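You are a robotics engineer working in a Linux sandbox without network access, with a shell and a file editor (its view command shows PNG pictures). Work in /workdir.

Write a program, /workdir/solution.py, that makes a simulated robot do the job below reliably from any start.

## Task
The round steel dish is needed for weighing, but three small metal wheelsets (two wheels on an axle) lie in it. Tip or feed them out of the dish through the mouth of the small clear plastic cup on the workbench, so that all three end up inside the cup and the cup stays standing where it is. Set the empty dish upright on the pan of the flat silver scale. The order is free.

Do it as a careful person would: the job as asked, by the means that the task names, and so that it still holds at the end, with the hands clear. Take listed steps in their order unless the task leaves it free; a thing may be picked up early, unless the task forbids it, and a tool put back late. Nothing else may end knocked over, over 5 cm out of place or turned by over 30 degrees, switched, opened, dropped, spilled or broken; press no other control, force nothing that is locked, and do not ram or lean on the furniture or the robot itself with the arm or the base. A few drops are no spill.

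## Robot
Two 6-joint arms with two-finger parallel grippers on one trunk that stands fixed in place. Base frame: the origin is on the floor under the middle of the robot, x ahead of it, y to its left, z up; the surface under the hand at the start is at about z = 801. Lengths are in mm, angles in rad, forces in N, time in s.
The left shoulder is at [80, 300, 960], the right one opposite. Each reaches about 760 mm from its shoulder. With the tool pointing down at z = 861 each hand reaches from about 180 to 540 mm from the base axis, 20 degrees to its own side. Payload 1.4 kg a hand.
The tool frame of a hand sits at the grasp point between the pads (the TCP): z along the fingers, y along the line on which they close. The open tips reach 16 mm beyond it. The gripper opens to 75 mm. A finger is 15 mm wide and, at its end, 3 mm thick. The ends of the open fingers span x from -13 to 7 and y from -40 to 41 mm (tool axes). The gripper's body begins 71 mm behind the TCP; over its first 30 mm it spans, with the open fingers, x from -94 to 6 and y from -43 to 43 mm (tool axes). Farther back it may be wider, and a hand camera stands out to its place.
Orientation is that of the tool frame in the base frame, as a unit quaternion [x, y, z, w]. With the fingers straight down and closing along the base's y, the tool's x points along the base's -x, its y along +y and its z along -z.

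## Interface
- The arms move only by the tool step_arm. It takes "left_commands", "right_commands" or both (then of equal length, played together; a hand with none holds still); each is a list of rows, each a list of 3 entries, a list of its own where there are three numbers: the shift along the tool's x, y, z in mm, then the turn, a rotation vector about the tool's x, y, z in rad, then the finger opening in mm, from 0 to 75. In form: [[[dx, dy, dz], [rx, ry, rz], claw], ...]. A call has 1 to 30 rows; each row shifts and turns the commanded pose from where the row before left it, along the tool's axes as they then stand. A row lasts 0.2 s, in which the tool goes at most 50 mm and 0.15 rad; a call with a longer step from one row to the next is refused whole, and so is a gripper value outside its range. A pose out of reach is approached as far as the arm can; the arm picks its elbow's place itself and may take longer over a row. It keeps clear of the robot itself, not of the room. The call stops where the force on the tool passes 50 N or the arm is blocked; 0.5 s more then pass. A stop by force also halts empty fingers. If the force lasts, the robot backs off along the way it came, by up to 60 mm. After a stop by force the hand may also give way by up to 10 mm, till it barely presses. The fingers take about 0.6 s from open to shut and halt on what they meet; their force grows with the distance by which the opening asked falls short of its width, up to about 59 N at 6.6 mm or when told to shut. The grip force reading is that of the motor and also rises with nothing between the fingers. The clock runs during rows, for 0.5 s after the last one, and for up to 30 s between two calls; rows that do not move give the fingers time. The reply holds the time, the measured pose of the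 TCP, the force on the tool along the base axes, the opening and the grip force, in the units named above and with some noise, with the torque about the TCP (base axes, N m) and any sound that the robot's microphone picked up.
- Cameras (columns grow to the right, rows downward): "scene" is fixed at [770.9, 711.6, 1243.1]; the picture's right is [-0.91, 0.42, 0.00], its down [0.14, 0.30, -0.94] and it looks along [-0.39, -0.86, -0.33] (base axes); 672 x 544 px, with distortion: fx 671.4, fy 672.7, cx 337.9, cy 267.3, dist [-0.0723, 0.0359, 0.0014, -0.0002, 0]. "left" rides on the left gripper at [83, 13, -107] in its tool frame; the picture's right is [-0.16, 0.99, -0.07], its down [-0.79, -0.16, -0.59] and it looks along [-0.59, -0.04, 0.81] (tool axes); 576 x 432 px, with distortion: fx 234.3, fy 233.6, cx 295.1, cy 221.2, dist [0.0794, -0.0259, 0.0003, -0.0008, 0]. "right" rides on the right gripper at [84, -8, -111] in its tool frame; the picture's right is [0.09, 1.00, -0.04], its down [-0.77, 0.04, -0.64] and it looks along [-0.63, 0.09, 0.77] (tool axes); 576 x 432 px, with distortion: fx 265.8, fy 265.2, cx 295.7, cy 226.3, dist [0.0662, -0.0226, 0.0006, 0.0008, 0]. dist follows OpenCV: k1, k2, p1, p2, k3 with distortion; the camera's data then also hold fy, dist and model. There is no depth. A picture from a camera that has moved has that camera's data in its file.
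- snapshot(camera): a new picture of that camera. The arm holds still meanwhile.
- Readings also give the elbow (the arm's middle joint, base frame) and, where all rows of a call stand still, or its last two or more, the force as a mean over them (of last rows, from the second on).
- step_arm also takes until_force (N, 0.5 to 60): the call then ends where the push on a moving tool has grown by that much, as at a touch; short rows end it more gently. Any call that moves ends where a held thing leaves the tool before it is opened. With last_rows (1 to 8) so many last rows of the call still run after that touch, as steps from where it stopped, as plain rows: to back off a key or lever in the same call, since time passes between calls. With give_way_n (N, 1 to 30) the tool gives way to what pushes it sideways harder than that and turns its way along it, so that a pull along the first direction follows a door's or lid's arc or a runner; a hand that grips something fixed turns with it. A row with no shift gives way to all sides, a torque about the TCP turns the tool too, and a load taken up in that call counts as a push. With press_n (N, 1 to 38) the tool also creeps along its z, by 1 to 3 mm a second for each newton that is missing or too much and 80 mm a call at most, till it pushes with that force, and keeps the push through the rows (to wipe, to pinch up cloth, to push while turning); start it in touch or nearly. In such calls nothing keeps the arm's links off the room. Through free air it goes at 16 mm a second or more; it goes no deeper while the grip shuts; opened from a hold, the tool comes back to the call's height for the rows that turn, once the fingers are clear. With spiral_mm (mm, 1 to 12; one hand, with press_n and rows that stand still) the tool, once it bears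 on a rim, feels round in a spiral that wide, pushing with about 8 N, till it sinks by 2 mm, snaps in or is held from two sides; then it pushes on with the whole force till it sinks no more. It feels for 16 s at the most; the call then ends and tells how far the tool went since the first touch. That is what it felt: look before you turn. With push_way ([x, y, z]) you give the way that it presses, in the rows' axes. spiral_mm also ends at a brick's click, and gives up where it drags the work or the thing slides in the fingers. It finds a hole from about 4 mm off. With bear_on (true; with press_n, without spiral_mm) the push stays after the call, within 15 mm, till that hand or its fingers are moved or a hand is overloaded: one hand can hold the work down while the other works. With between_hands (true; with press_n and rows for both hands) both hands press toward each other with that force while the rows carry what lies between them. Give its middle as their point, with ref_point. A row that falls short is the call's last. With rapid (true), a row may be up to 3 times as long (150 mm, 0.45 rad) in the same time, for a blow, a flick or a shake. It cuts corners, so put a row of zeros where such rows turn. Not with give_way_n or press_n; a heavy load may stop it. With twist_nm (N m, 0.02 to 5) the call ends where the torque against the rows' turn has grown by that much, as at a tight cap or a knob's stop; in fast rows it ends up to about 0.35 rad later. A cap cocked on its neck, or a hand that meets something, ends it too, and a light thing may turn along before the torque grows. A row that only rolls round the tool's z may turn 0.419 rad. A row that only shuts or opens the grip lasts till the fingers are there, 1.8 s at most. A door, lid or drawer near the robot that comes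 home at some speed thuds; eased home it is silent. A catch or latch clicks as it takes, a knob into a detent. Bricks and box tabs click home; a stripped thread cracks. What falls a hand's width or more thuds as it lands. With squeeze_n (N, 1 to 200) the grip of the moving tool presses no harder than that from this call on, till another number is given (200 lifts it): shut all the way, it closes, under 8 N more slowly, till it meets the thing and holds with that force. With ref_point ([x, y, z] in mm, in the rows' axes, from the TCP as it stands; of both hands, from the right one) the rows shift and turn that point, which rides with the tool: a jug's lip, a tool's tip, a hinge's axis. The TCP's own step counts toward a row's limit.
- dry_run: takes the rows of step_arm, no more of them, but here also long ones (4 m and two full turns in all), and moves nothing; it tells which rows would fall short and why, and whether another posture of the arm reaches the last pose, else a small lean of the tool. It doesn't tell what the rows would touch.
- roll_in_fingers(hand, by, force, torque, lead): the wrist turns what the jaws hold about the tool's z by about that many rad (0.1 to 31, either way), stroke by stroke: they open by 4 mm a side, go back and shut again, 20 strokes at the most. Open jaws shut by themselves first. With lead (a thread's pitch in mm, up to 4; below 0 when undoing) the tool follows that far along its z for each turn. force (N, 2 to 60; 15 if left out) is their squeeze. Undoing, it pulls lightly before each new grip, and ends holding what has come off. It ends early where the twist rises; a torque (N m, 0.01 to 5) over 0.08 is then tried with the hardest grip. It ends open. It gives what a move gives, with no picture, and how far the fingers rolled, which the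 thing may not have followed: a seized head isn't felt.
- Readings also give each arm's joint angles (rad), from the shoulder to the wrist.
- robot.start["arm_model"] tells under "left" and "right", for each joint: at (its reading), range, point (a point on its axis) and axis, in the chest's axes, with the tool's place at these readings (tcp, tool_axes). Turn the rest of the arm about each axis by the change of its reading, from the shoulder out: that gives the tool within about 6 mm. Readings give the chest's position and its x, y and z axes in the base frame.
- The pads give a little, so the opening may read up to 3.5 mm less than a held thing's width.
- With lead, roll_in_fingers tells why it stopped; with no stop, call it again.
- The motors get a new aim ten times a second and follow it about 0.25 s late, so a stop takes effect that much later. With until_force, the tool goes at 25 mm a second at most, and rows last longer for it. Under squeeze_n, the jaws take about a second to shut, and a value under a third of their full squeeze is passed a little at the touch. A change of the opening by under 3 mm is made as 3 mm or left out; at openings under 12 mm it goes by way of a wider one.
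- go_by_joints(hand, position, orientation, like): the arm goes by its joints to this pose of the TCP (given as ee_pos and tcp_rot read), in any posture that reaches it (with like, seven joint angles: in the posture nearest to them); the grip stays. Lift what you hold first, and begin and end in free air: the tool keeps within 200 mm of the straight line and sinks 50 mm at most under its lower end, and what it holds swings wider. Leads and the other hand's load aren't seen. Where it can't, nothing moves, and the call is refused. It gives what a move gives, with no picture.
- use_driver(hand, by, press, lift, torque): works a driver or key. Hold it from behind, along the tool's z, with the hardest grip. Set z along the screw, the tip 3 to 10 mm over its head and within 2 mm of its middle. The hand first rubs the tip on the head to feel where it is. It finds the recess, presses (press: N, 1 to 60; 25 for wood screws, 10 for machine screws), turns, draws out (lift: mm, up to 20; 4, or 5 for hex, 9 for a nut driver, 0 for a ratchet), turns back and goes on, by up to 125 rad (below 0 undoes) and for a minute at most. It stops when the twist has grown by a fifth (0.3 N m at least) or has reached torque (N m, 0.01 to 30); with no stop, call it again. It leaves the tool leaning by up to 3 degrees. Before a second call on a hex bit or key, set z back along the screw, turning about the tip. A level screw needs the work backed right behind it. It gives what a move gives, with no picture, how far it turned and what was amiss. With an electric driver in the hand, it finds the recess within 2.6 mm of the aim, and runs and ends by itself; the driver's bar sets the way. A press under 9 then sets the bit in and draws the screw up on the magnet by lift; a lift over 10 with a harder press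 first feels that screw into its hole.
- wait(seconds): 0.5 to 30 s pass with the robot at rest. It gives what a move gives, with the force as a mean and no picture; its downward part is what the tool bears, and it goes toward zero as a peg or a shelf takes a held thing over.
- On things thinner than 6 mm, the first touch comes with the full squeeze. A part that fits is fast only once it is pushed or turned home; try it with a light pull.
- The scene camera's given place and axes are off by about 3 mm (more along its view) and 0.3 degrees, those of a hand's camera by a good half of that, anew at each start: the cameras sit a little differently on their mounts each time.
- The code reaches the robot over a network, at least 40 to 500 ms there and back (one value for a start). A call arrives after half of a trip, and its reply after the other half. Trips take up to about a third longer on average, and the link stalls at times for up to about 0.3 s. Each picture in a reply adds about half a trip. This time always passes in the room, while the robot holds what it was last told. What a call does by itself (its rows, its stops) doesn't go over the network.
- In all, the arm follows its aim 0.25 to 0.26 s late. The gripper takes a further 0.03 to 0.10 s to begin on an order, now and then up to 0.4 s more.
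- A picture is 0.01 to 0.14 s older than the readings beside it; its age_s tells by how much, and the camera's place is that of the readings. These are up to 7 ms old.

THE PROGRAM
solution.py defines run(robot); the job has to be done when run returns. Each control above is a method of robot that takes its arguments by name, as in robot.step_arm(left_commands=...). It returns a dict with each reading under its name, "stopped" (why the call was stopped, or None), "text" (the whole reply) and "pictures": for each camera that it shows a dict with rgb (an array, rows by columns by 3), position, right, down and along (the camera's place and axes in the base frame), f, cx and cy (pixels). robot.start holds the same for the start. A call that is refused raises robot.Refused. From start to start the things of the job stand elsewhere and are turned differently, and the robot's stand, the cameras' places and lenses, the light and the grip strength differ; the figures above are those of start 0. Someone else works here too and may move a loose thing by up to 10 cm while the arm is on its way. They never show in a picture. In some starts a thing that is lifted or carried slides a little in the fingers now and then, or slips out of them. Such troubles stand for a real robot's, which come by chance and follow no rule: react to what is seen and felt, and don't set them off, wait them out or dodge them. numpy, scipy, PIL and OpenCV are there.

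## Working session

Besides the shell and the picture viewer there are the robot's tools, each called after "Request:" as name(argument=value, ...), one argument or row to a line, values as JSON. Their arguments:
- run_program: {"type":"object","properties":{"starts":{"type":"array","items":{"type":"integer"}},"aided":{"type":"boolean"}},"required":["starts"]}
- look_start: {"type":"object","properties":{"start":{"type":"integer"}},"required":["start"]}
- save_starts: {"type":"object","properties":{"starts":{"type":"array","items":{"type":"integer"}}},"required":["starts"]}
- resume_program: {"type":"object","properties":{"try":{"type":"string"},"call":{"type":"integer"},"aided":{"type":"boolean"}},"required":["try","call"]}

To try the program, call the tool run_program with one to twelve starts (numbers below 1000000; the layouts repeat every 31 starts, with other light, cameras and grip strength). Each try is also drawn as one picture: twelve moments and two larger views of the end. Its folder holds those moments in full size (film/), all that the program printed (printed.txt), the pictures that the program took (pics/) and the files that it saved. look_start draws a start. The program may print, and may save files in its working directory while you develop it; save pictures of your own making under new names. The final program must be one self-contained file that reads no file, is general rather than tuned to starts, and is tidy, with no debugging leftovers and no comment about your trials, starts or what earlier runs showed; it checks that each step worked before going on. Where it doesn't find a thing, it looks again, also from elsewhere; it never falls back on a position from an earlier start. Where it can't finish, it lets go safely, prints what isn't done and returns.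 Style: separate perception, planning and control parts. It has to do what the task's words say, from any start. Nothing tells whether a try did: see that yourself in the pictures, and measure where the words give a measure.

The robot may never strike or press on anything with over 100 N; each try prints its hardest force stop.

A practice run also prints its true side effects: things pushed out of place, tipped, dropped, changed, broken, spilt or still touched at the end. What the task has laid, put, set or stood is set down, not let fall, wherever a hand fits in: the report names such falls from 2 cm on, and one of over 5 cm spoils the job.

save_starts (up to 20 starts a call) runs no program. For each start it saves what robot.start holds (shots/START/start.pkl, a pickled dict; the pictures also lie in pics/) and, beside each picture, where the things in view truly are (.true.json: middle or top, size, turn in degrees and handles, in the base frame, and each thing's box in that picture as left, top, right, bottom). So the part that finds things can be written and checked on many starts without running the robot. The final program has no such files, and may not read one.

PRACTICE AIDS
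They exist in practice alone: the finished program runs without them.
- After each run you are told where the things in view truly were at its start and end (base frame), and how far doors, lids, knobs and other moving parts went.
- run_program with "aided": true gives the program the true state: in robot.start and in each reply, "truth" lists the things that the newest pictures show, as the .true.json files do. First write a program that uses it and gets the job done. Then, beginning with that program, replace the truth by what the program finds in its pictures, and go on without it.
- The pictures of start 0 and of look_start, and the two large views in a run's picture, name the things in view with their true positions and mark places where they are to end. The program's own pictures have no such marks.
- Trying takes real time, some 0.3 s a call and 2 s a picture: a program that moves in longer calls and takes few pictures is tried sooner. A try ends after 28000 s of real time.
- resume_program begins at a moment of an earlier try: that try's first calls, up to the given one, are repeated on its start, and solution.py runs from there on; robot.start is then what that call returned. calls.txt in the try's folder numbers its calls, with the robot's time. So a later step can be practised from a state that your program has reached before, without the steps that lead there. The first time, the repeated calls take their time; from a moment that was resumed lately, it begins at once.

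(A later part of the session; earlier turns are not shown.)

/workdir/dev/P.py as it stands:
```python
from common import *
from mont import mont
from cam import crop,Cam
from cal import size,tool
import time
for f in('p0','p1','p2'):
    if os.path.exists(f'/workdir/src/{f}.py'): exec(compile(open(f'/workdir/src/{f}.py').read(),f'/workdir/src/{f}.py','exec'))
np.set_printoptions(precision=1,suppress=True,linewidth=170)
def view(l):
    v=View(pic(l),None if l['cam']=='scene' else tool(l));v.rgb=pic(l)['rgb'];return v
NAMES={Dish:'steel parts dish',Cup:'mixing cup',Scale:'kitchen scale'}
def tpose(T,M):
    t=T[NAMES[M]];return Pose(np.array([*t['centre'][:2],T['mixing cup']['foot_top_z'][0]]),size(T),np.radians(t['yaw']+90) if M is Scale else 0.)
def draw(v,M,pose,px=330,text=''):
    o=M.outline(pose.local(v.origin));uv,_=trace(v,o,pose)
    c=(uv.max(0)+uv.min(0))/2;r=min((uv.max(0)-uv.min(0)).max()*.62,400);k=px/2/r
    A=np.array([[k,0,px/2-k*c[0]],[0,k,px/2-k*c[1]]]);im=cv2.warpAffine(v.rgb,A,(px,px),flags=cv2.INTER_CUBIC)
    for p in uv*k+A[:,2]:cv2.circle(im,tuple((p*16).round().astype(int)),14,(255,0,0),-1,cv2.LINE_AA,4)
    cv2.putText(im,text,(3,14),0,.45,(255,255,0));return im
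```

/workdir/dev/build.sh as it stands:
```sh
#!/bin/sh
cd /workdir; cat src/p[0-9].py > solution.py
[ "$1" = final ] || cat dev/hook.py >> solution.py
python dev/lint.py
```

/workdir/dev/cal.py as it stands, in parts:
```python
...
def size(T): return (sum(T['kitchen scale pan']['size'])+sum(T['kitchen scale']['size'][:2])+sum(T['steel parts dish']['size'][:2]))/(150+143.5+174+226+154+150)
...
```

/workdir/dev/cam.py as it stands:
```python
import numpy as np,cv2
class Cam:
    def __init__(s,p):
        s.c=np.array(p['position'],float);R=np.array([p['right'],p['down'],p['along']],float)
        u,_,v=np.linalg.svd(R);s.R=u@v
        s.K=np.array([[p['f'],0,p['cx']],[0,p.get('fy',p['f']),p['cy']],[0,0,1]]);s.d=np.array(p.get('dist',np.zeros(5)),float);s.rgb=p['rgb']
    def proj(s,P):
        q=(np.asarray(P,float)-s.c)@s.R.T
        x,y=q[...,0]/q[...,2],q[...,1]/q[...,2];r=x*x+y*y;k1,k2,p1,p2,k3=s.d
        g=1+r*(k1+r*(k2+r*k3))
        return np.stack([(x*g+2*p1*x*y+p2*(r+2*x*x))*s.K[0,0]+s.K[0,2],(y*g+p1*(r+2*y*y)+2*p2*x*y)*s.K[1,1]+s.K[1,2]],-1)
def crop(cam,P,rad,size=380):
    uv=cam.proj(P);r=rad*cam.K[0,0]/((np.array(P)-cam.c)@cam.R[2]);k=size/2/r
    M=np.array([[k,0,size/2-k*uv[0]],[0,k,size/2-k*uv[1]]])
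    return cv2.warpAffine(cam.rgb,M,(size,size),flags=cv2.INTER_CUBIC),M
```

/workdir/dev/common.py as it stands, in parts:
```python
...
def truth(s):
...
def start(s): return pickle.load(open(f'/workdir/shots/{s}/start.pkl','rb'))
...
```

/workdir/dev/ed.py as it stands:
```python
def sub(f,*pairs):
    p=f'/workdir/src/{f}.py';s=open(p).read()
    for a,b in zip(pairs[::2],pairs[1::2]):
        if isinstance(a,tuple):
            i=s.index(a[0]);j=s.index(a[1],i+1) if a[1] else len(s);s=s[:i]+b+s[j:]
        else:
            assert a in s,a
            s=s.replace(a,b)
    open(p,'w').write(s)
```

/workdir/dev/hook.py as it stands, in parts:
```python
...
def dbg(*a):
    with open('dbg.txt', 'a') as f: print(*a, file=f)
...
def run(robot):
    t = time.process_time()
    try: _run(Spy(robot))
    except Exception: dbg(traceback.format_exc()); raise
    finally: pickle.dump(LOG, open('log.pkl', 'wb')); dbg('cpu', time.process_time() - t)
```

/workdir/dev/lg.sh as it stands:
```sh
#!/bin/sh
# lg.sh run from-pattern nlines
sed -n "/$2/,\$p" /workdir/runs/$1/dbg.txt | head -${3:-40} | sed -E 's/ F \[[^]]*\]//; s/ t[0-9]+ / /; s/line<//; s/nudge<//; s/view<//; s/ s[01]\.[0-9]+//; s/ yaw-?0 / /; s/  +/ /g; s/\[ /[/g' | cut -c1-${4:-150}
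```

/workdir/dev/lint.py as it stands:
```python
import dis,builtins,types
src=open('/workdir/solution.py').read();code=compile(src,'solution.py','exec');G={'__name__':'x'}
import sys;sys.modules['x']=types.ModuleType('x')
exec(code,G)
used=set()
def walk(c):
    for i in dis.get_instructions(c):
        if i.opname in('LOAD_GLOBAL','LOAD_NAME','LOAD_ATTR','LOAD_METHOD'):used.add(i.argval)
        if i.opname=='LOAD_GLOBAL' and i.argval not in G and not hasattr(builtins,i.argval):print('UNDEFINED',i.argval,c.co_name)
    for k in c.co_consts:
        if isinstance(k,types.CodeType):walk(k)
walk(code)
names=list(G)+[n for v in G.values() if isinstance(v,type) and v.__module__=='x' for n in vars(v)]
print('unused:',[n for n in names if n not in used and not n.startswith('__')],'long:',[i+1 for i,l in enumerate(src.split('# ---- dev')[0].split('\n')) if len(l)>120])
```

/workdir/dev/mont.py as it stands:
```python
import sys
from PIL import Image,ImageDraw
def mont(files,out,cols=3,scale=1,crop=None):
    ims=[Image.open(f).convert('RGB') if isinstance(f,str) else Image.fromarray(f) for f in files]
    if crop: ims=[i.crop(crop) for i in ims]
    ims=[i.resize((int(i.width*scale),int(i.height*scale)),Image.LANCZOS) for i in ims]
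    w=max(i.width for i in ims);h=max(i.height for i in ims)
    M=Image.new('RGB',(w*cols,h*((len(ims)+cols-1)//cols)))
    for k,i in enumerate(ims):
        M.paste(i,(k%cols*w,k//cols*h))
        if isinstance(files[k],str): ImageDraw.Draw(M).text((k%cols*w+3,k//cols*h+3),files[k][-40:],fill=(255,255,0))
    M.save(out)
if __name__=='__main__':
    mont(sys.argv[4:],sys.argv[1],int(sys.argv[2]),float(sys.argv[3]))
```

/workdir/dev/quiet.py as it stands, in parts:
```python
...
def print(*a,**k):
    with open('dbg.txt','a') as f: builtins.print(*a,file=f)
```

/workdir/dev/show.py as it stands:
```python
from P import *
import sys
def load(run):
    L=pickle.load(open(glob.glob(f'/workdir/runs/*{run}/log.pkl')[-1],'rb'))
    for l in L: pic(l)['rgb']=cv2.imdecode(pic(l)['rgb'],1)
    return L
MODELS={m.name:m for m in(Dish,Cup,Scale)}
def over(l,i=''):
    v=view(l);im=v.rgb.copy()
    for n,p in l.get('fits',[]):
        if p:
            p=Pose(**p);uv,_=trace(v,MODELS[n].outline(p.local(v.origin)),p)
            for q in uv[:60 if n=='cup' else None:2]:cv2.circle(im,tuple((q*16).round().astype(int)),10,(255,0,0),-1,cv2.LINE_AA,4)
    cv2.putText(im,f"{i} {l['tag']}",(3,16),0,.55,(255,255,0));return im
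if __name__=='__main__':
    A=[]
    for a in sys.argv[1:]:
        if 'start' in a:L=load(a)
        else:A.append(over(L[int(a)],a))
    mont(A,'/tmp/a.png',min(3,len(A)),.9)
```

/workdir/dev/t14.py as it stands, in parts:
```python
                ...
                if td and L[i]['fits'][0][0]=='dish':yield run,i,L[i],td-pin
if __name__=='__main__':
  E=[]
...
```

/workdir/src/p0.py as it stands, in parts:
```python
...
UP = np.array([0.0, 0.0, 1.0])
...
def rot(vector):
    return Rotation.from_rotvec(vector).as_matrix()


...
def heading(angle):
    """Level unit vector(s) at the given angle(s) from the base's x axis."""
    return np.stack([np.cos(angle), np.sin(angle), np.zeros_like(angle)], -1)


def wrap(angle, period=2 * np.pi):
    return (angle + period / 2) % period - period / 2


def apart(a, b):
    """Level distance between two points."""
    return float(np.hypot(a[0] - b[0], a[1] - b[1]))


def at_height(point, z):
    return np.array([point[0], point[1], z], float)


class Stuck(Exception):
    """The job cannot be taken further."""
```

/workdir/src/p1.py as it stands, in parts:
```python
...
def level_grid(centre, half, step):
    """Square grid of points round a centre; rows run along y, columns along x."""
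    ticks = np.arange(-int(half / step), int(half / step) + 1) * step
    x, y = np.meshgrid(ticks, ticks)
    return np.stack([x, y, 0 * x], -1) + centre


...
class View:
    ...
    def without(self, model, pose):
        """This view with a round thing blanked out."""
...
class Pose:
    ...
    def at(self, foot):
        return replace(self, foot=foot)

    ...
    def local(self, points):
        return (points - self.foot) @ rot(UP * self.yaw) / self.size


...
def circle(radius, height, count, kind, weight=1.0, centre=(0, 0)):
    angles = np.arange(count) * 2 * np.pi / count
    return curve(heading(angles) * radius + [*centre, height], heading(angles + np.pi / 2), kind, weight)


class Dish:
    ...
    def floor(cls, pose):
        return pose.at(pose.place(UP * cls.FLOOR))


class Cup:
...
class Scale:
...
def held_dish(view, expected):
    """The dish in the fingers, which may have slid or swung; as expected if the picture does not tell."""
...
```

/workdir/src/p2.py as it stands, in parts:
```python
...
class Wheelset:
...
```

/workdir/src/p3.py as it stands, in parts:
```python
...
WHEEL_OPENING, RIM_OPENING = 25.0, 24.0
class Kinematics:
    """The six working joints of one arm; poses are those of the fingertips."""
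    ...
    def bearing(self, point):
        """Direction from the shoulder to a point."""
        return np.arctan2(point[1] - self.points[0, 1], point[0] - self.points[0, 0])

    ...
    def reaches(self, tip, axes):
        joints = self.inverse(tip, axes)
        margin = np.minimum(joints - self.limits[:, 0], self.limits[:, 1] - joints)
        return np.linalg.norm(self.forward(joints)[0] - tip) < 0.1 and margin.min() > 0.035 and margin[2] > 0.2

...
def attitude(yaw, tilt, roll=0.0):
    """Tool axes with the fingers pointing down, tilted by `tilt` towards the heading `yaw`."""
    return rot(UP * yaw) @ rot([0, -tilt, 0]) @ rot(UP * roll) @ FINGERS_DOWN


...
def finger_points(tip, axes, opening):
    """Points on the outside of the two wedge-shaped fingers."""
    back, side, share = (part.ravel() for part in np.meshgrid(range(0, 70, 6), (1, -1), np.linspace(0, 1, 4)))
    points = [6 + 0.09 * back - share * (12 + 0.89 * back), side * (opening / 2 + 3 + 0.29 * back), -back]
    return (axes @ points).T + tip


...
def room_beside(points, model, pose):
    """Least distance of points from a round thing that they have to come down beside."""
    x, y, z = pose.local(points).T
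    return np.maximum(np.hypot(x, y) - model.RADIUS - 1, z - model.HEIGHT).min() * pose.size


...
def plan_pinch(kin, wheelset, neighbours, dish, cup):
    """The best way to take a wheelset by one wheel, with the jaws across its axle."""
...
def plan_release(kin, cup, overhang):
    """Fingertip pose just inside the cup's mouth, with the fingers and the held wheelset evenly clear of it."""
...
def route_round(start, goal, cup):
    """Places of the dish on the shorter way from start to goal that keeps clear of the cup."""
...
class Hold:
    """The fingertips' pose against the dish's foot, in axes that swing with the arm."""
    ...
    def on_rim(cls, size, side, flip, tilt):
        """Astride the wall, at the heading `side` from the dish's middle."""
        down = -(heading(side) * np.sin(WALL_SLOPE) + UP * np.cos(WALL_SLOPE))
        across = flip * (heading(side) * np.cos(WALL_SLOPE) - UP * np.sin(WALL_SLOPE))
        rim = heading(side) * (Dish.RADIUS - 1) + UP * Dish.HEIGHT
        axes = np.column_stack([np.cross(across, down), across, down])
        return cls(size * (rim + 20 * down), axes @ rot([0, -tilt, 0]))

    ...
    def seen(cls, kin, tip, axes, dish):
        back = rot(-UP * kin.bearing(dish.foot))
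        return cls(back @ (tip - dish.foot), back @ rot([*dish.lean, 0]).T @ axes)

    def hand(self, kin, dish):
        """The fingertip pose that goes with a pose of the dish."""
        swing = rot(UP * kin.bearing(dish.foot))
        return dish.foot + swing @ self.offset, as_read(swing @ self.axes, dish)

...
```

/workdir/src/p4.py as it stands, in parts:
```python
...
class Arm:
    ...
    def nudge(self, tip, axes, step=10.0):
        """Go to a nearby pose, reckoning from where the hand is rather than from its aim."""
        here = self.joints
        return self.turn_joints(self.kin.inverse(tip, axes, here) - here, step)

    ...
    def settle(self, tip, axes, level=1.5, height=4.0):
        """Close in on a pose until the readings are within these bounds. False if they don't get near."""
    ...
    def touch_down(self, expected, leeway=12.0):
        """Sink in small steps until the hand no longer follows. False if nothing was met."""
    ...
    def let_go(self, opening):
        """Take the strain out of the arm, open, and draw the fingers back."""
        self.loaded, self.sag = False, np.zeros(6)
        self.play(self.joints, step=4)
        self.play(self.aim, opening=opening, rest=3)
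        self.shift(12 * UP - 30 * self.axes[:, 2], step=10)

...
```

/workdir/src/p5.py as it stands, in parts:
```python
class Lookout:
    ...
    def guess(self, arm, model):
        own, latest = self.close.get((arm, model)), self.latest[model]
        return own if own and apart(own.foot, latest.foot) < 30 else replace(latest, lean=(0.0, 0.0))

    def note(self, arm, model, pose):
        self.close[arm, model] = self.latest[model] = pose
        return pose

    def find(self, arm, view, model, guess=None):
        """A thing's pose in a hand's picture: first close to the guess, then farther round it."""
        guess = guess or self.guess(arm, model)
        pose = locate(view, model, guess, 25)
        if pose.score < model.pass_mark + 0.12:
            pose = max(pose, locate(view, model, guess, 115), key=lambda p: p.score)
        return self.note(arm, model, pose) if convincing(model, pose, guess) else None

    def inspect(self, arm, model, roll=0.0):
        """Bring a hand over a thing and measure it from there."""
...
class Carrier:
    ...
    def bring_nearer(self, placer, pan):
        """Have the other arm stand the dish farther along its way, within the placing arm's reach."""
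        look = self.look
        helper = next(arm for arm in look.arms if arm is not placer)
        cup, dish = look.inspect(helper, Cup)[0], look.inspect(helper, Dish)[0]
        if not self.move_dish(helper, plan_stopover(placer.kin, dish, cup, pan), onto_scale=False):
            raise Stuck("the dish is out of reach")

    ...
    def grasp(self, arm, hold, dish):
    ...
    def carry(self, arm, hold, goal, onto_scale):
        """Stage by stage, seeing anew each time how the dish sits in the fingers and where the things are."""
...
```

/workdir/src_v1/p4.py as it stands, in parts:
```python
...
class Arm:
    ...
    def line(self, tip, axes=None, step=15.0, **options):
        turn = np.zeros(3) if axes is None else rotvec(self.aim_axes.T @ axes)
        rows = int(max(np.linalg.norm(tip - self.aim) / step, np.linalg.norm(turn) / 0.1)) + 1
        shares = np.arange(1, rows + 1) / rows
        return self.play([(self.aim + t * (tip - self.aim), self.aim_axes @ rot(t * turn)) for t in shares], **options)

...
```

```bash
cd /workdir; dev/lg.sh 017_start100 'plan_carry \[' 62 175 | sed -E 's/w\[[^]]*\](\^[0-9]+)? //g'; cd dev; python show.py 017_start100 29 30 31 32 33 34; cat common.py | head -30; cat t16.py | head -40
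```

```text
plan_carry [-63.4 0. 23.6]
 r c95 travel<grasp [383.4 83. 828. ] err [-0.3 -2.6 -6. ] tilt22 gap 24.1 
PIC 25 right c96 grasp<move_dish cup[442,-23,774] dish[425,151,770] scale[405,-207,759]
find dish [429.3 141.9 745.2] lean[0.6 2.5] sc0.95
 r c97 turn_joints<nudge [384.4 81.5 798.1] err [0.2 3.2 5.2] tilt22 gap 24.1 
PIC 26 right c98 grasp<move_dish cup[442,-23,774] dish[425,151,770] scale[405,-207,759]
find dish [430.4 140.7 745. ] lean[0.1 2.2] sc0.94
 r c99 turn_joints<nudge [389.2 89.8 782. ] err [-0.8 -1.2 4.3] tilt22 gap 24.1 
 r c100 turn_joints<nudge [389.7 92. 766.7] err [-1.2 -2. 2.1] tilt22 gap 24.1 
 r c101 grasp<move_dish [389.9 92.3 766.5] err [-1. -1.7 2. ] tilt22 gap 4.3 
PIC 27 right c102 carry<move_dish cup[442,-23,774] dish[426,150,772]^2 scale[405,-207,759]
held [429. 142. 745.7] lean[1.4 1.3] sc0.96 off [-63.2 -1.8 20.8]
find cup None
 r c103 turn_joints<nudge [381.7 81.2 772.6] err [-9.1 -9.9 -5.3] tilt17 gap 4.3 
PIC 28 right c104 carry<move_dish cup[442,-23,774] dish[418,139,772]^2 scale[405,-207,759]
held [420.3 129. 751.7] lean[-2.5 2.8] sc0.95 off [-61.4 -1.2 20.9]
find cup None
 r c105 turn_joints<nudge [387.8 88.9 777.4] err [-12.8 -13.5 -14.6] tilt17 gap 4.3 
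PIC 29 right c106 carry<move_dish cup[442,-23,774] dish[424,146,776]^2 scale[405,-207,759]
held [427. 136.1 756.5] lean[-2.5 2.5] sc0.95 off [-61.3 -0.4 20.8]
find cup None
 r c107 turn_joints<nudge [391. 93.1 788.5] err [-14.8 -16.2 -29.3] tilt18 gap 4.3 
PIC 30 right c108 carry<move_dish cup[442,-23,774] dish[427,149,788]^1 scale[405,-207,759]
held [430. 140.1 767.6] lean[-1.8 1.7] sc0.95 off [-61. -0.4 21. ]
find cup None
 r c109 turn_joints<nudge [393.9 96.7 809.5] err [-11.9 -12.6 -22.5] tilt20 gap 11.2 
PIC 31 right c110 carry<move_dish cup[442,-23,774] dish[432,152,779]^13 scale[405,-207,759]
held [439.8 146.6 771.2] lean[-8.9 11.7] sc0.84 off [-67.8 2.7 38.3]
find cup None
 r c111 turn_joints<nudge [379.7 84.5 814.3] err [-13.4 -16.3 -29. ] tilt28 gap 2.2 
PIC 32 right c112 carry<move_dish cup[442,-23,774] dish[421,142,796]^4 scale[405,-207,759]
held [424.4 134.3 776.4] lean[-3.3 2.8] sc0.93 off [-66.8 2.3 37.9]
find cup None
 r c113 turn_joints<nudge [366.4 70.9 844.9] err [-12.5 -14.5 -26.8] tilt35 gap 0.0 STOP stopped in row 4 (right hand): the held thing left the tool; the commanded pose is now
 r c114 let_go<carry [356.6 58.9 828.2] err [-9.8 -12. -16.7] tilt31 gap 0.0 
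 r c115 let_go<carry [355.7 58.1 826.9] err [-10.7 -12.8 -18. ] tilt31 gap 24.1 
 r c116 shift<let_go [347. 43.5 853.8] err [-12.6 -13.6 -28.8] tilt29 gap 24.1 
anchor
 r c118 travel<look_at [369.4 -215.8 904.7] err [-1.4 1.3 -0.1] tilt0 gap 74.9 
PIC 33 right c119 look_at<inspect cup[442,-23,774] dish[401,117,770] scale[405,-207,759]
find scale [407.3 -208.3 745.7] lean[-1.8 1.6] sc0.89
 r c120 travel<look_at [444.2 -24.1 843.2] err [0.3 -1. 3.8] tilt5 gap 74.9 
PIC 34 right c121 look_at<inspect cup[442,-23,774] dish[401,117,770] scale[405,-207,759]
find cup [440.3 -27.1 748.2] lean[2. -1.3] sc0.85
 r c122 travel<look_at [399.8 108.7 845.8] err [-1.3 -0.4 1.5] tilt18 gap 74.9 
PIC 35 right c123 look_at<inspect cup[442,-23,774] dish[401,117,770] scale[405,-207,759]
find dish [401.2 112.6 747.7] lean[0.8 1.2] sc0.93
plan_carry [-63.4 0. 23.6]
 r c124 travel<grasp [359.9 50.1 828.2] err [1.7 -2.4 -5.8] tilt22 gap 24.5 
PIC 36 right c125 grasp<move_dish cup[442,-23,774] dish[401,117,770] scale[405,-207,759]
find dish [405.9 107.5 744.9] lean[0.6 2.7] sc0.96
 r c126 turn_joints<nudge [361.3 45.6 798.7] err [1. 1.7 5.7] tilt22 gap 24.5 
PIC 37 right c127 grasp<move_dish cup[442,-23,774] dish[401,117,770] scale[405,-207,759]
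find dish [407.3 106.4 744.4] lean[0.4 2.6] sc0.95
 r c128 turn_joints<nudge [365.9 54.3 780.1] err [-0.3 -3. 2.8] tilt22 gap 24.5 
 r c129 turn_joints<nudge [365.8 59.2 767.9] err [-0.9 -2.5 2.3] tilt22 gap 24.5 
 r c130 grasp<move_dish [365. 59.4 766.7] err [-1.8 -2.3 1.2] tilt22 gap 2.5 
PIC 38 right c131 carry<move_dish cup[442,-23,774] dish[402,115,771]^2 scale[405,-207,759]
held [404.6 105.2 746.1] lean[1.3 1.5] sc0.97 off [-60.6 0.5 20.7]
find cup None
 r c132 turn_joints<nudge [361.3 53.4 772.6] err [-6.1 -7.2 -5.3] tilt17 gap 2.5 
PIC 39 right c133 carry<move_dish cup[442,-23,774] dish[399,109,772]^3 scale[405,-207,759]
import json,pickle,numpy as np,glob
def truth(s):
    T={}
    for c in ['scene','left','right']:
        for t in json.load(open(f'/workdir/shots/{s}/pics/000_{c}.true.json'))['things']:
            n=t['name']
            if n=='spare wheelset':
                L=T.setdefault(n,[])
                if not any(x['centre']==t['centre'] for x in L): L.append(t)
            else: T.setdefault(n,t)
    return T
def start(s): return pickle.load(open(f'/workdir/shots/{s}/start.pkl','rb'))
import os,re
def datasets(pat='/workdir/runs/00[67]_start*'):
    for d in sorted(glob.glob(pat),key=lambda d:int(d.split('start')[-1])):
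        yield int(d.split('start')[-1]),pickle.load(open(d+'/log.pkl','rb'))
def pic(l): return l['pictures'][l['cam']]
from show import *
import P
exec(open('/workdir/src/p3.py').read(),P.__dict__)
from cal import tool
S=[];Hd=[]
for s,D in datasets():
    l=[l for l in D['log'] if l['cam']=='scene'][0];S.append((s,view(l),tpose(D['truth'],Dish)))
for d in sorted(glob.glob('/workdir/runs/01[24]_*')):
    L=load(d.split('/')[-1])
    for l in L:
        if l['tag'].startswith('view<carry') and l['cam']=='right' and l.get('fits') and l['fits'][0][0]=='dish':Hd.append((d,view(l),Pose(**l['fits'][0][1]),tool(l)))
        elif Hd and Hd[-1][0]==d:break
for P.FK,P.RK,P.SG,P.SUP in((0,0,1,0),(1,1,-1,1.),(1,1,-1,1.4)):
    E=[]
    for s,v,t in S:
        if s==19:continue
        p=locate(v,Dish,t,25);ratio=v.origin[2]/(801*p.size+v.origin[2]-p.foot[2]);f=v.origin+ratio*(p.foot-v.origin)
        E.append([*(f-t.foot),(ratio*p.size/t.size-1)*100,p.score*100])
    print(P.SUP,'scene mean',np.mean(E,0),'sd',np.std(E,0),'min',np.min(E,0)[-1].round())
    E=[]
    for d,v,p,(pos,ax,g) in Hd:
        q=locate(v,Dish,p,10,4,.02);R=rot([*q.lean,0]);q=refine(v,Dish,q,p,(9,1e-4,.08));R=rot([*q.lean,0])
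        E.append([*(ax.T@R@(q.foot-v.pivot)),*(ax.T@R@UP*57)[:2],q.score*100])
    E=np.array(E);runs=np.array([c[0] for c in Hd]);D=E-np.array([E[runs==r].mean(0) for r in runs])
    print('  held mean',E.mean(0),'within',D.std(0),'max',abs(D).max(0),'min',E[:,-1].min().round())
```

View /tmp/a.png

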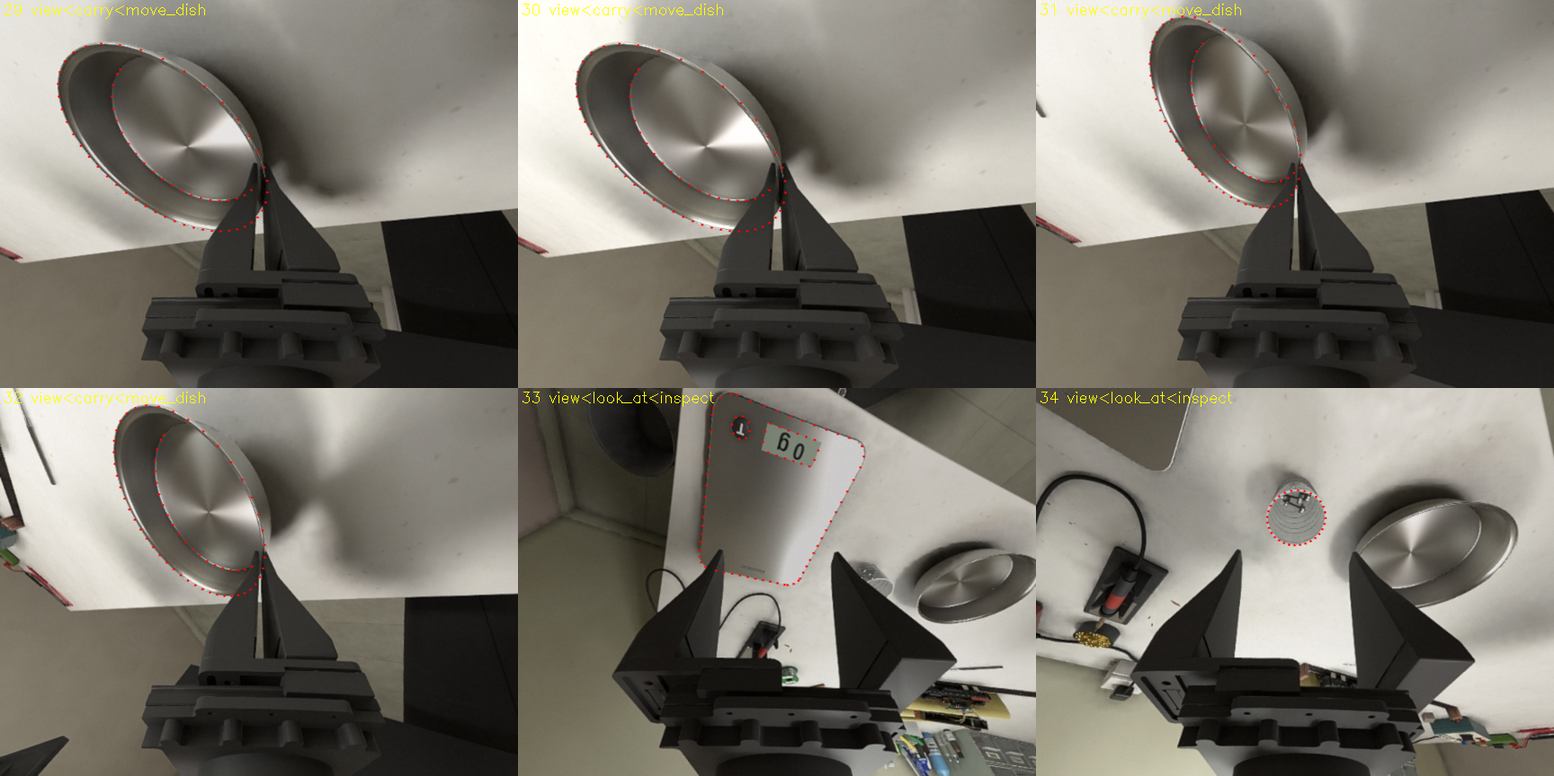

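```bash
cd /workdir/dev; cat > t18.py <<'E'
from P import *
import matplotlib
E
python - <<'E'
from P import *
T=truth(11)
for k,v in T.items():
    if k in('soldering iron stand','soldering iron cord','kitchen scale'):print(v)
names={}
for s in range(40):
    T=truth(s);z=size(T)
    f=lambda n:(np.array(T[n]['centre'][:2])/z).round().astype(int) if n in T else None
    print(s,'%.3f'%z,f('steel parts dish'),f('mixing cup'),f('kitchen scale'),f('soldering iron stand'),f('soldering iron'),f('soldering iron cord'))
    for n,t in T.items():
        if n!='spare wheelset':names.setdefault(n,[]).append(np.array(t['centre'])/z)
for n,v in names.items():
    v=np.array(v)
    if v[:,0].min()<720 and (abs(v[:,1])<420).any():print(n,len(v),v.min(0).round(),v.max(0).round())
E
```

```text
{'name': 'kitchen scale', 'centre': [492.0, -172.0, 824.0], 'size': [177.0, 229.0, 19.0], 'yaw': -89.0, 'tilt': 0, 'foot_top_z': [814.0, 833.0], 'box': [149, 328, 342, 468]}
{'name': 'soldering iron cord', 'centre': [776.0, -140.0, 819.0], 'corners': [[955.0, -144.0, 831.0], [714.0, -17.0, 853.0], [658.0, -60.0, 818.0], [706.0, -236.0, 817.0]], 'top_z': 853.0, 'box': [245, 443, 457, 549]}
0 1.006 [473 148] [429 -22] [ 468 -268] None [ 774 -120] [ 703 -238]Traceback (most recent call last):
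  File "<stdin>", line 11, in <module>
KeyError: 'centre'
```

```bash
cd /workdir/dev; python - <<'E'
from P import *
im=np.full((1000,1400,3),255,np.uint8)
def px(p):return (int(700-p[1]*1.1),int(1150-p[0]*1.1))
for x in range(200,1000,100):cv2.line(im,px((x,600)),px((x,-600)),(220,220,220));cv2.putText(im,str(x),px((x,630)),0,.5,(0,0,0))
for y in range(-600,601,100):cv2.line(im,px((200,y)),px((1000,y)),(220,220,220));cv2.putText(im,str(y),px((180,y)),0,.5,(0,0,0))
names={}
for s in range(31):
    T=truth(s);z=size(T)
    for n,t in T.items():
        if n=='spare wheelset' or 'centre' not in t:continue
        c=np.array(t['centre'])/z
        col={'steel parts dish':(0,0,255),'mixing cup':(0,160,0),'kitchen scale':(150,150,150)}.get(n,(255,0,0))
        if 'corners' in t:P_=np.array(t['corners'])/z;col=(255,160,0)
        elif 'size' in t and n not in('steel parts dish','mixing cup'):P_=c+np.array([[a*t['size'][0]/2,b*t['size'][1]/2,0] for a,b in((1,1),(1,-1),(-1,-1),(-1,1))])@rot(UP*np.radians(t.get('yaw',0))).T/z
        else:cv2.circle(im,px(c),4,col,-1);continue
        cv2.polylines(im,[np.array([px(p) for p in P_])],True,col)
        names.setdefault(n,[]).append(P_[:,0].min())
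print({n:(len(v),round(min(v))) for n,v in names.items() if min(v)<700})
print([round(size(truth(s)),3) for s in range(40)])
cv2.imwrite('/tmp/a.png',im[...,::-1])
E
```

```text
{'kitchen scale': (31, 289), 'soldering iron cord': (22, 551), 'sound decoder': (11, 634), 'locomotive chassis': (14, 603), 'soldering iron': (11, 626), 'steel probe': (14, 518), 'roller stand': (5, 678), 'soldering iron stand': (6, 642), 'wedge foam cradle': (2, 693)}
[1.006, 1.034, 0.932, 1.033, 1.006, 1.026, 1.002, 0.927, 0.907, 1.047, 0.905, 1.014, 1.015, 0.928, 1.001, 0.934, 1.026, 1.015, 1.033, 0.998, 1.042, 0.907, 1.015, 0.924, 0.998, 0.918, 1.002, 1.044, 0.902, 1.022, 1.025, 1.006, 1.034, 0.932, 1.033, 1.006, 1.026, 1.002, 0.927, 0.907]
```

View /tmp/a.png

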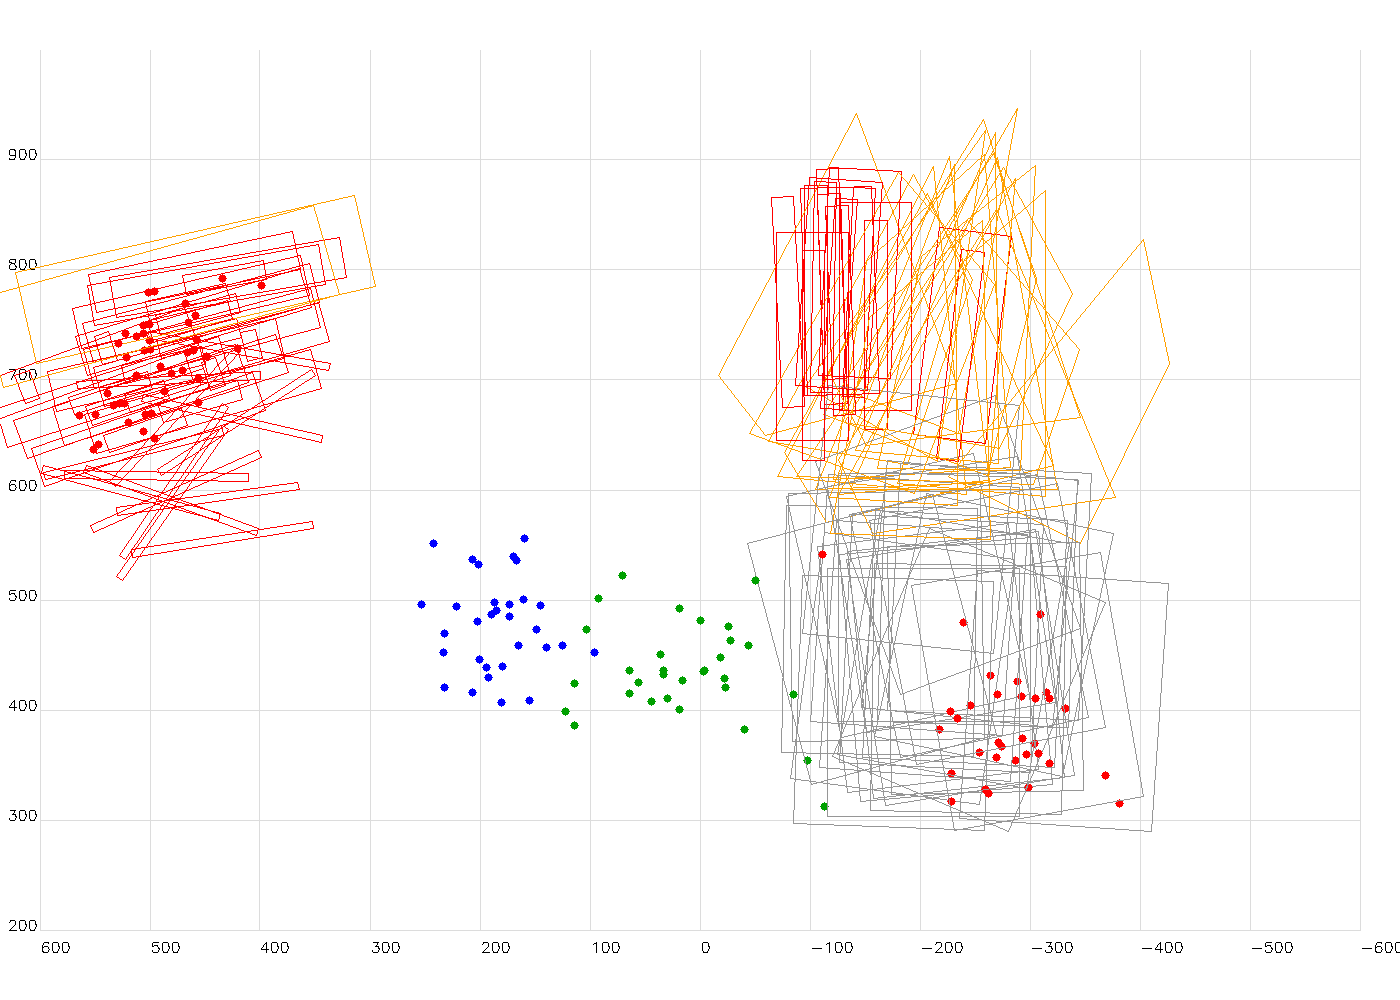

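```bash
cd /workdir/dev; cat > t18.py <<'E'
import re,glob,sys,numpy as np
np.set_printoptions(precision=1,suppress=True,linewidth=170)
R=[]
for d in sorted(glob.glob('/workdir/runs/'+sys.argv[1]+'_*')):
    L=[l for l in open(d+'/dbg.txt') if l.startswith('PIC')]
    cup=lambda l:np.array(eval(re.findall(r'cup(\[[^]]*\])',l)[0]),float)
    for i,l in enumerate(L[:-1]):
        if 'enter_cup' in l:
            sh=np.array([80,300 if ' left ' in l else -300]);c0,c1,c2=cup(L[i-1]),cup(l),cup(L[i+1])
            b=(c0[:2]-sh)/np.linalg.norm(c0[:2]-sh);A=np.array([b,[-b[1],b[0]]])
            w=max((np.array(eval(x),float) for x in re.findall(r' w(\[[^]]*\])',l)),key=lambda w:w[2])
            R.append([*A@(w-c0)[:2],w[2]-c0[2],*A@(c1-c0)[:2],*A@(c2-c1)[:2],sh[1]>0])
R=np.array(R)
for m in(0,1):
    Q=R[R[:,-1]==m]
    if len(Q):print(len(Q),'mean',Q.mean(0),'\n sd',Q.std(0),'\n min',Q.min(0),'\n max',Q.max(0))
E
python t18.py '01[2457]'
```

```text
3 mean [-9.   0.1 21.  -0.5 -0.  -0.3  0.2  0. ] 
 sd [0.7 1.4 2.2 0.7 0.1 0.4 0.3 0. ] 
 min [-10.   -1.4  18.   -1.4  -0.1  -0.8   0.    0. ] 
 max [-8.4  2.  23.   0.   0.   0.   0.6  0. ]
78 mean [-5.8 -0.7 19.3 -0.1 -0.   0.5  0.2  1. ] 
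 sd [2.6 1.4 2.7 0.6 0.1 1.4 0.7 0. ] 
 min [-11.9  -3.8  14.   -3.6  -0.7  -2.2  -1.6   1. ] 
 max [ 1.3  3.2 26.   0.   0.1  5.1  2.1  1. ]
```

```bash
cd /workdir/dev; cat > /tmp/e.py <<'E'
from ed import sub
sub('p3',
'''@dataclass
class Pinch:''','''def free_for_dish(foot, cup, scale):
    """Whether the dish can stand on the bench here without touching the cup or the scale."""
    from_scale = np.hypot(*(abs(scale.local(foot)[:2]) - Scale.HALF).clip(0))
    return min(from_scale, np.hypot(*cup.local(foot)[:2]) - Cup.RADIUS) > Dish.RADIUS + 12


@dataclass
class Pinch:''',
('def plan_carry(',None),'''def plan_carry(kin, dish, cup, goal):
    """A hold on the rim, clear of the cup, with which the arm can take the dish all the way to the goal."""
    options = product((0, 0.3, -0.3, 0.6, -0.6, 0.9, -0.9), (1, -1), (0.15, 0, 0.3, -0.15, 0.45))
    farthest = max(route_round(dish.foot, goal, cup), key=lambda foot: apart(foot, kin.points[0]))
    for side, flip, tilt in sorted(options, key=lambda o: abs(o[0]) + 2 * abs(o[2] - 0.15)):
        hold = Hold.on_rim(dish.size, np.pi + side, flip, tilt)
        if room_beside(finger_points(*hold.hand(kin, dish), RIM_OPENING), Cup, cup) < 12:
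            continue
        if all(kin.reaches(*hold.hand(kin, dish.at(foot + 45 * UP))) for foot in (farthest, dish.foot, goal)):
            return hold
    return None


def plan_stopover(bringer, placer, dish, cup, scale):
    """A free place near the dish's way to which one arm can bring it and from which the other can go on."""
    pan, shoulder = Scale.pan(scale).foot, placer.points[0]
    route = route_round(dish.foot, pan, cup)
    spots = [spot for spot in level_grid(at_height((dish.foot + pan) / 2, dish.foot[2]), 200, 20).reshape(-1, 3)
             if apart(spot, shoulder) < min(apart(dish.foot, shoulder) - 25, 630)
             and spot[0] > min(dish.foot[0], cup.foot[0], pan[0] - 50) and free_for_dish(spot, cup, scale)]
    spots.sort(key=lambda spot: apart(spot, dish.foot) + 3 * min(apart(spot, foot) for foot in route))
    for spot in spots[:25]:
        if plan_carry(placer, dish.at(spot), cup, pan) and plan_carry(bringer, dish, cup, spot):
            return dish.at(spot)
    return None
''')
sub('p5',
('            if not self.move_dish(arm, pan, onto_scale=True):','    def grasp('),'''            if not self.move_dish(arm, pan, onto_scale=True):
                self.call_in_other_arm(arm)
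        raise Stuck("the dish could not be set on the pan")

    def call_in_other_arm(self, placer):
        """The other arm stands the dish within the placing arm's reach or, lacking room there, on the pan."""
        look = self.look
        helper = next(arm for arm in look.arms if arm is not placer)
        cup, dish = look.inspect(helper, Cup)[0], look.inspect(helper, Dish)[0]
        stopover = plan_stopover(helper.kin, placer.kin, dish, cup, look.guess(helper, Scale))
        goal = stopover or Scale.pan(look.inspect(helper, Scale)[0])
        if not self.move_dish(helper, goal, onto_scale=stopover is None):
            raise Stuck("neither arm can bring the dish to the pan")

    def move_dish(self, arm, goal, onto_scale):
        """One go at standing the dish at the goal. False if that is beyond this arm's reach."""
        look = self.look
        cup, dish = look.inspect(arm, Cup)[0], look.inspect(arm, Dish)[0]
        hold = plan_carry(arm.kin, dish, cup, goal.foot)
        if hold is not None and self.grasp(arm, hold, dish):
            self.carry(arm, hold, goal, onto_scale)
        return hold is not None

''')
E
PYTHONPATH=. python /tmp/e.py; ./build.sh
cat > t19.py <<'E'
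from P import *
import P,sys
exec(open('/workdir/src/p3.py').read(),P.__dict__)
from P import *
rng=np.random.default_rng(int(sys.argv[1]));st=start(0);K=[Kinematics(st,s) for s in('left','right')]
def rect(p,sc):return np.hypot(*(abs(sc.local(p)[:2])-Scale.HALF).clip(0))
def cases(n):
    if n==0:
        for s in range(31):T=truth(s);yield s,[tpose(T,M) for M in(Dish,Cup,Scale)]
    while n>0:
        s=rng.integers(31);T=truth(s);Q=[tpose(T,M) for M in(Dish,Cup,Scale)];k=rng.uniform(.9,1.05)/Q[0].size
        Q=[replace(q,foot=q.foot*k,size=q.size*k) for q in Q];i=rng.choice(3,p=[.5,.3,.2]);Q[i].foot+=rng.uniform(30,100)*heading(rng.uniform(0,6.3))
        d,c,sc=Q
        if apart(d.foot,c.foot)<110*d.size or rect(d.foot,sc)<85 or rect(c.foot,sc)<35 or d.foot[0]<360*d.size or c.foot[0]<320*d.size or sc.foot[0]<395*d.size:continue
        n-=1;yield s,Q
if __name__=='__main__':
  C={}
  for s,(d,c,sc) in cases(int(sys.argv[2])):
    pan=Scale.pan(sc).foot;t=time.time();st=None
    if plan_carry(K[1],d,c,pan):r='direct'
    elif (st:=plan_stopover(K[0],K[1],d,c,sc)):r='relay'
    elif plan_carry(K[0],d,c,pan):r='left'
    else:r='FAIL'
    C[r]=C.get(r,0)+1
    if r!='direct' and(r!='relay' or sys.argv[2]=='0'):print(s,r,d.foot,c.foot[:2],pan[:2],st and st.foot[:2],'%.1fs'%(time.time()-t))
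  print(C)
E
python t19.py 0 0; python t19.py 1 200 & python t19.py 2 200; wait
```

```text
unused: ['sys'] long: []
1 relay [513. 262. 833.] [399. 118.] [ 507.1 -169.3] [530.1 106.3] 0.2s
3 relay [550. 208. 836.] [450.  66.] [ 531.1 -203.3] [580.5  42.3] 0.2s
5 relay [550. 171. 819.] [426.  66.] [ 538.9 -271. ] [544.5  90. ] 0.2s
11 relay [476. 235. 814.] [480. 105.] [ 510.7 -171.7] [593.4  31.7] 0.1s
{'direct': 27, 'relay': 4}
2 FAIL [513.7 229.5 841.2] [497.8  54.2] [ 542.4 -191.8] None 0.4s
{'direct': 153, 'relay': 46, 'FAIL': 1}
21 FAIL [528.9 295.2 844.7] [504.3   0. ] [ 619.3 -202.8] None 0.6s
{'relay': 49, 'direct': 150, 'FAIL': 1}
```

```bash
cd /workdir/dev; cat > /tmp/e.py <<'E'
from ed import sub
sub('p3',
('    spots = [spot for spot in level_grid(at_height((dish.foot','        if plan_carry(placer'),'''    reach = min(apart(dish.foot, shoulder) - 25, 630)
    spots = [spot for spot in level_grid(at_height((dish.foot + pan) / 2, dish.foot[2]), 200, 20).reshape(-1, 3)
             if apart(spot, shoulder) < reach and spot[0] > NEAREST_STAND and free_for_dish(spot, cup, scale)]
    spots.sort(key=lambda spot: apart(spot, dish.foot) + 3 * min(apart(spot, foot) for foot in route))
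    for spot in spots:
''',
'WHEEL_OPENING, RIM_OPENING','''NEAREST_STAND = 390.0   # the dish is stood no nearer to the bench's front edge than about where the hands start
WHEEL_OPENING, RIM_OPENING''')
E
PYTHONPATH=. python /tmp/e.py; ./build.sh
python t19.py 0 0; python t19.py 1 500 & python t19.py 2 500; wait
```

```text
unused: ['sys'] long: []
1 relay [513. 262. 833.] [399. 118.] [ 507.1 -169.3] [530.1 106.3] 0.2s
3 relay [550. 208. 836.] [450.  66.] [ 531.1 -203.3] [580.5  42.3] 0.2s
5 relay [550. 171. 819.] [426.  66.] [ 538.9 -271. ] [544.5  90. ] 0.2s
11 relay [476. 235. 814.] [480. 105.] [ 510.7 -171.7] [593.4  31.7] 0.1s
{'direct': 27, 'relay': 4}
{'direct': 369, 'relay': 131}
21 FAIL [647.7 295.2 843.5] [503.5   0. ] [ 618.4 -202.5] None 3.2s
{'relay': 106, 'direct': 393, 'FAIL': 1}
```

```bash
cd /workdir/dev; cat > /tmp/e.py <<'E'
from ed import sub
sub('p3','''            return dish.at(spot)
    return None
''','''            return dish.at(spot)
    raise Stuck("neither arm can bring the dish to the pan")
''')
sub('p5','self.call_in_other_arm(arm)','self.bring_nearer(arm)',
('    def call_in_other_arm','    def move_dish'),'''    def bring_nearer(self, placer):
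        """Have the other arm stand the dish farther along its way, within the placing arm's reach."""
        look = self.look
        bringer = next(arm for arm in look.arms if arm is not placer)
        cup, dish = look.inspect(bringer, Cup)[0], look.inspect(bringer, Dish)[0]
        stopover = plan_stopover(bringer.kin, placer.kin, dish, cup, look.guess(bringer, Scale))
        self.move_dish(bringer, dish, cup, stopover, onto_scale=False)

''',
'''    def move_dish(self, arm, goal, onto_scale):''','''    def move_dish(self, arm, dish, cup, goal, onto_scale):''',
'''        look = self.look
        cup, dish = look.inspect(arm, Cup)[0], look.inspect(arm, Dish)[0]
        hold =''','''        hold =''',
'''            if not self.move_dish(arm, pan, onto_scale=True):''','''            cup, dish = look.inspect(arm, Cup)[0], look.inspect(arm, Dish)[0]
            if not self.move_dish(arm, dish, cup, pan, onto_scale=True):''')
E
PYTHONPATH=. python /tmp/e.py; ./build.sh
cat > t20.py <<'E'
from t19 import *
C={}
for s,(d,c,sc) in cases(int(sys.argv[2])):
    k=min(K,key=lambda k:max(apart(p.foot,k.points[0]) for p in(d,c)))
    try:plan_release(k,c,7);r='ok'
    except Stuck:r='cup'
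    fl=Dish.floor(d);y=rng.uniform(0,6.3)
    W=[Wheelset(fl.foot+30*heading(y+a)+5*UP,rng.uniform(0,3.14),1,fl) for a in(0,2.1,4.2)]
    n=sum(plan_pinch(k,w,W,d,c) is None for w in W)
    if n:r+=f' pinch{n}'
    C[r]=C.get(r,0)+1
    if r!='ok':print(s,r,k is K[0],d.foot,c.foot[:2],[round(apart(p.foot,k.points[0])) for p in(d,c)])
print(C)
E
python t20.py 1 200 & python t20.py 2 200; wait
```

```text
unused: ['sys'] long: []
15 ok pinch2 True [646.7 157.4 840.7] [442.5  16.6] [604, 476]
13 ok pinch1 True [601.9 161.4 836.3] [462.6 -18.9] [559, 514]
{'ok': 198, 'ok pinch2': 1, 'ok pinch1': 1}
{'ok': 200}
```

```bash
cd /workdir/dev; cat > /tmp/e.py <<'E'
from ed import sub
sub('p3',
('    options = []\n    for flip, skew','            points = finger_points(tip, axes, WHEEL'),'''    bearing, options = kin.bearing(wheelset.centre), []
    skews, tilts = (0, 0.25, -0.25, 0.5, -0.5), np.arange(-0.1, 0.75, 0.1)
    for flip, skew, tilt, stretch in product((0, np.pi), skews, tilts, (0, 0.15, 0.3)):
        yaw = wheelset.yaw + flip + skew
        twist = wrap(yaw - bearing)
        if abs(twist) > 2.0 or (stretch and abs(twist) < 0.5):
            continue
        axes = rot(-np.sign(twist) * stretch * heading(yaw)) @ attitude(yaw, tilt)     # leaning sideways adds reach
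        height = floor.foot[2] + abs(axes[2, :2]) @ [6, WHEEL_OPENING / 2 + 3]
        for end, aside in product((1, -1), (0, 3, -3, 6, -6)):
            along = heading(wheelset.yaw + flip) * (end * 7 * floor.size + 6 * (tilt - 0.3))
            tip = at_height(wheelset.centre + along + aside * axes[:, 1], height)
''',
'0.3 * twist + 0.4 * (end < 0) + 0.1 * abs(aside)','0.3 * abs(twist) + 0.4 * (end < 0) + 0.1 * abs(aside) + 5 * stretch',
'[:400]','[:800]')
sub('p3','''    def hand(self, kin, dish):''','''    def depth(self, size):
        """How far the fingertips reach below the rim."""
        return Dish.HEIGHT * size - self.offset[2]

    def hand(self, kin, dish):''')
sub('p5',
('    def carry(self','\n\ndef run('),'''    def carry(self, arm, hold, goal, onto_scale):
        """Stage by stage, seeing anew each time how the dish sits in the fingers and where the things are."""
        look = self.look
        start = look.guess(arm, Dish)
        bench = look.guess(arm, Cup).foot[2]
        arm.loaded = True
        for stage in range(30):
            if not arm.holding:
                break
            view = arm.view()
            dish = held_dish(view, hold.dish(arm.tip, arm.axes, start.size))
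            hold = Hold.seen(arm.kin, arm.tip, arm.axes, dish)
            view = view.without(Dish, dish)
            cup = look.find(arm, view, Cup) or look.guess(arm, Cup)
            if onto_scale and apart(dish.foot, goal.foot) < 130 and look.find(arm, view, Scale):
                goal = Scale.pan(look.guess(arm, Scale))
            if hold.depth(dish.size) < self.LEAST_DEPTH and free_for_dish(dish.foot, cup, look.guess(arm, Scale)):
                break
            height = goal.foot[2] + self.CLEARANCE
            if apart(dish.foot, start.foot) < 25 and dish.foot[2] < height - 12 and stage < 10:
                foot = at_height(start.foot, dish.foot[2] + 14)
            elif apart(dish.foot, goal.foot) > 12:
                foot = at_height(route_round(dish.foot, goal.foot, cup)[:7][-1], height)
            else:
                break
            arm.nudge(*hold.hand(arm.kin, goal.at(foot)), step=14)
        here = hold.dish(arm.tip, arm.axes, start.size).foot
        self.set_down(arm, hold, goal if apart(here, goal.foot) < 40 else goal.at(at_height(here, bench)))

    def set_down(self, arm, hold, place):
        if arm.holding:
            tip, axes = hold.hand(arm.kin, place)
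            arm.settle(tip + 12 * UP, axes, 2.5, 6)
            arm.touch_down(tip[2] + 4, leeway=25)
        arm.let_go(RIM_OPENING)
        self.look.note(arm, Dish, place)
''',
'''    CLEARANCE = 25.0
''','''    CLEARANCE = 25.0
    LEAST_DEPTH = 10.0      # a dish that has slid out to less than this is set down and taken anew
''')
E
PYTHONPATH=. python /tmp/e.py; ./build.sh
python t20.py 1 200 & python t20.py 2 200; wait
cd ..; for d in runs/01[2457]_*; do grep '^held' $d/dbg.txt | sed -E 's/.* s([01]\.[0-9]+) .* ([0-9.]+) *\]$/\1 \2/' | awk 'NR==1{f=44*$1-$2;m=f}{d=44*$1-$2; if(d<m)m=d}END{if(NR)printf "%.0f/%.0f ",f,m}'; done
```

```text
unused: ['sys'] long: []
{'ok': 200}
15 ok pinch2 True [646.7 157.4 840.7] [442.5  16.6] [604, 476]
13 ok pinch1 True [601.9 161.4 836.3] [462.6 -18.9] [559, 514]
{'ok': 198, 'ok pinch2': 1, 'ok pinch1': 1}
21/18 17/14 17/16 21/19 16/15 20/18 17/16 20/18 20/19 17/14 20/11 20/17 21/19 17/15 18/16 20/3 18/17 22/20 13/12 21/18 19/17 22/20 20/18 18/16 21/18 19/17 
```

```bash
cd /workdir/dev; cat > t21.py <<'E'
from t19 import *
k=K[0];print(k.limits,k.rest)
for R in(480,520,560,600):
  for tw in(0.8,1.2,1.57,-1.57):
    p=at_height(k.points[0]+R*heading(-.25),900);yaw=-.25+tw;out=[]
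    for st in np.arange(-.6,.61,.1):
        for tilt in(0,.2,.4):
            a=rot(-np.sign(tw)*st*heading(yaw))@attitude(yaw,tilt)
            if k.reaches(p,a):out.append(round(st,1));break
    print(R,tw,*out)
E
python t21.py 0
```

```text
[[-2.6  3. ]
 [-1.5  2. ]
 [ 0.4  3. ]
 [-1.5  1.5]
 [ 0.   3.1]
 [-2.   2. ]] [-0.   0.5  1.6  1.   1.6 -0. ]
480 0.8 -0.2 -0.1 -0.0 0.1 0.2 0.3 0.4 0.5 0.6
480 1.2 -0.0 0.1 0.2 0.3 0.4 0.5 0.6
480 1.57 0.1 0.2 0.3 0.4 0.5 0.6
480 -1.57 0.1 0.2 0.3 0.4 0.5 0.6
520 0.8 -0.0 0.1 0.2 0.3 0.4 0.5 0.6
520 1.2 0.1 0.2 0.3 0.4 0.5 0.6
520 1.57 0.2 0.3 0.4 0.5 0.6
520 -1.57 0.2 0.3 0.4 0.5 0.6
560 0.8 0.2 0.3 0.4 0.5 0.6
560 1.2 0.3 0.4 0.5 0.6
560 1.57 0.3 0.4 0.5 0.6
560 -1.57 0.3 0.4 0.5 0.6
600 0.8 0.4 0.5 0.6
600 1.2 0.4 0.5 0.6
600 1.57 0.5 0.6
600 -1.57 0.5 0.6
```

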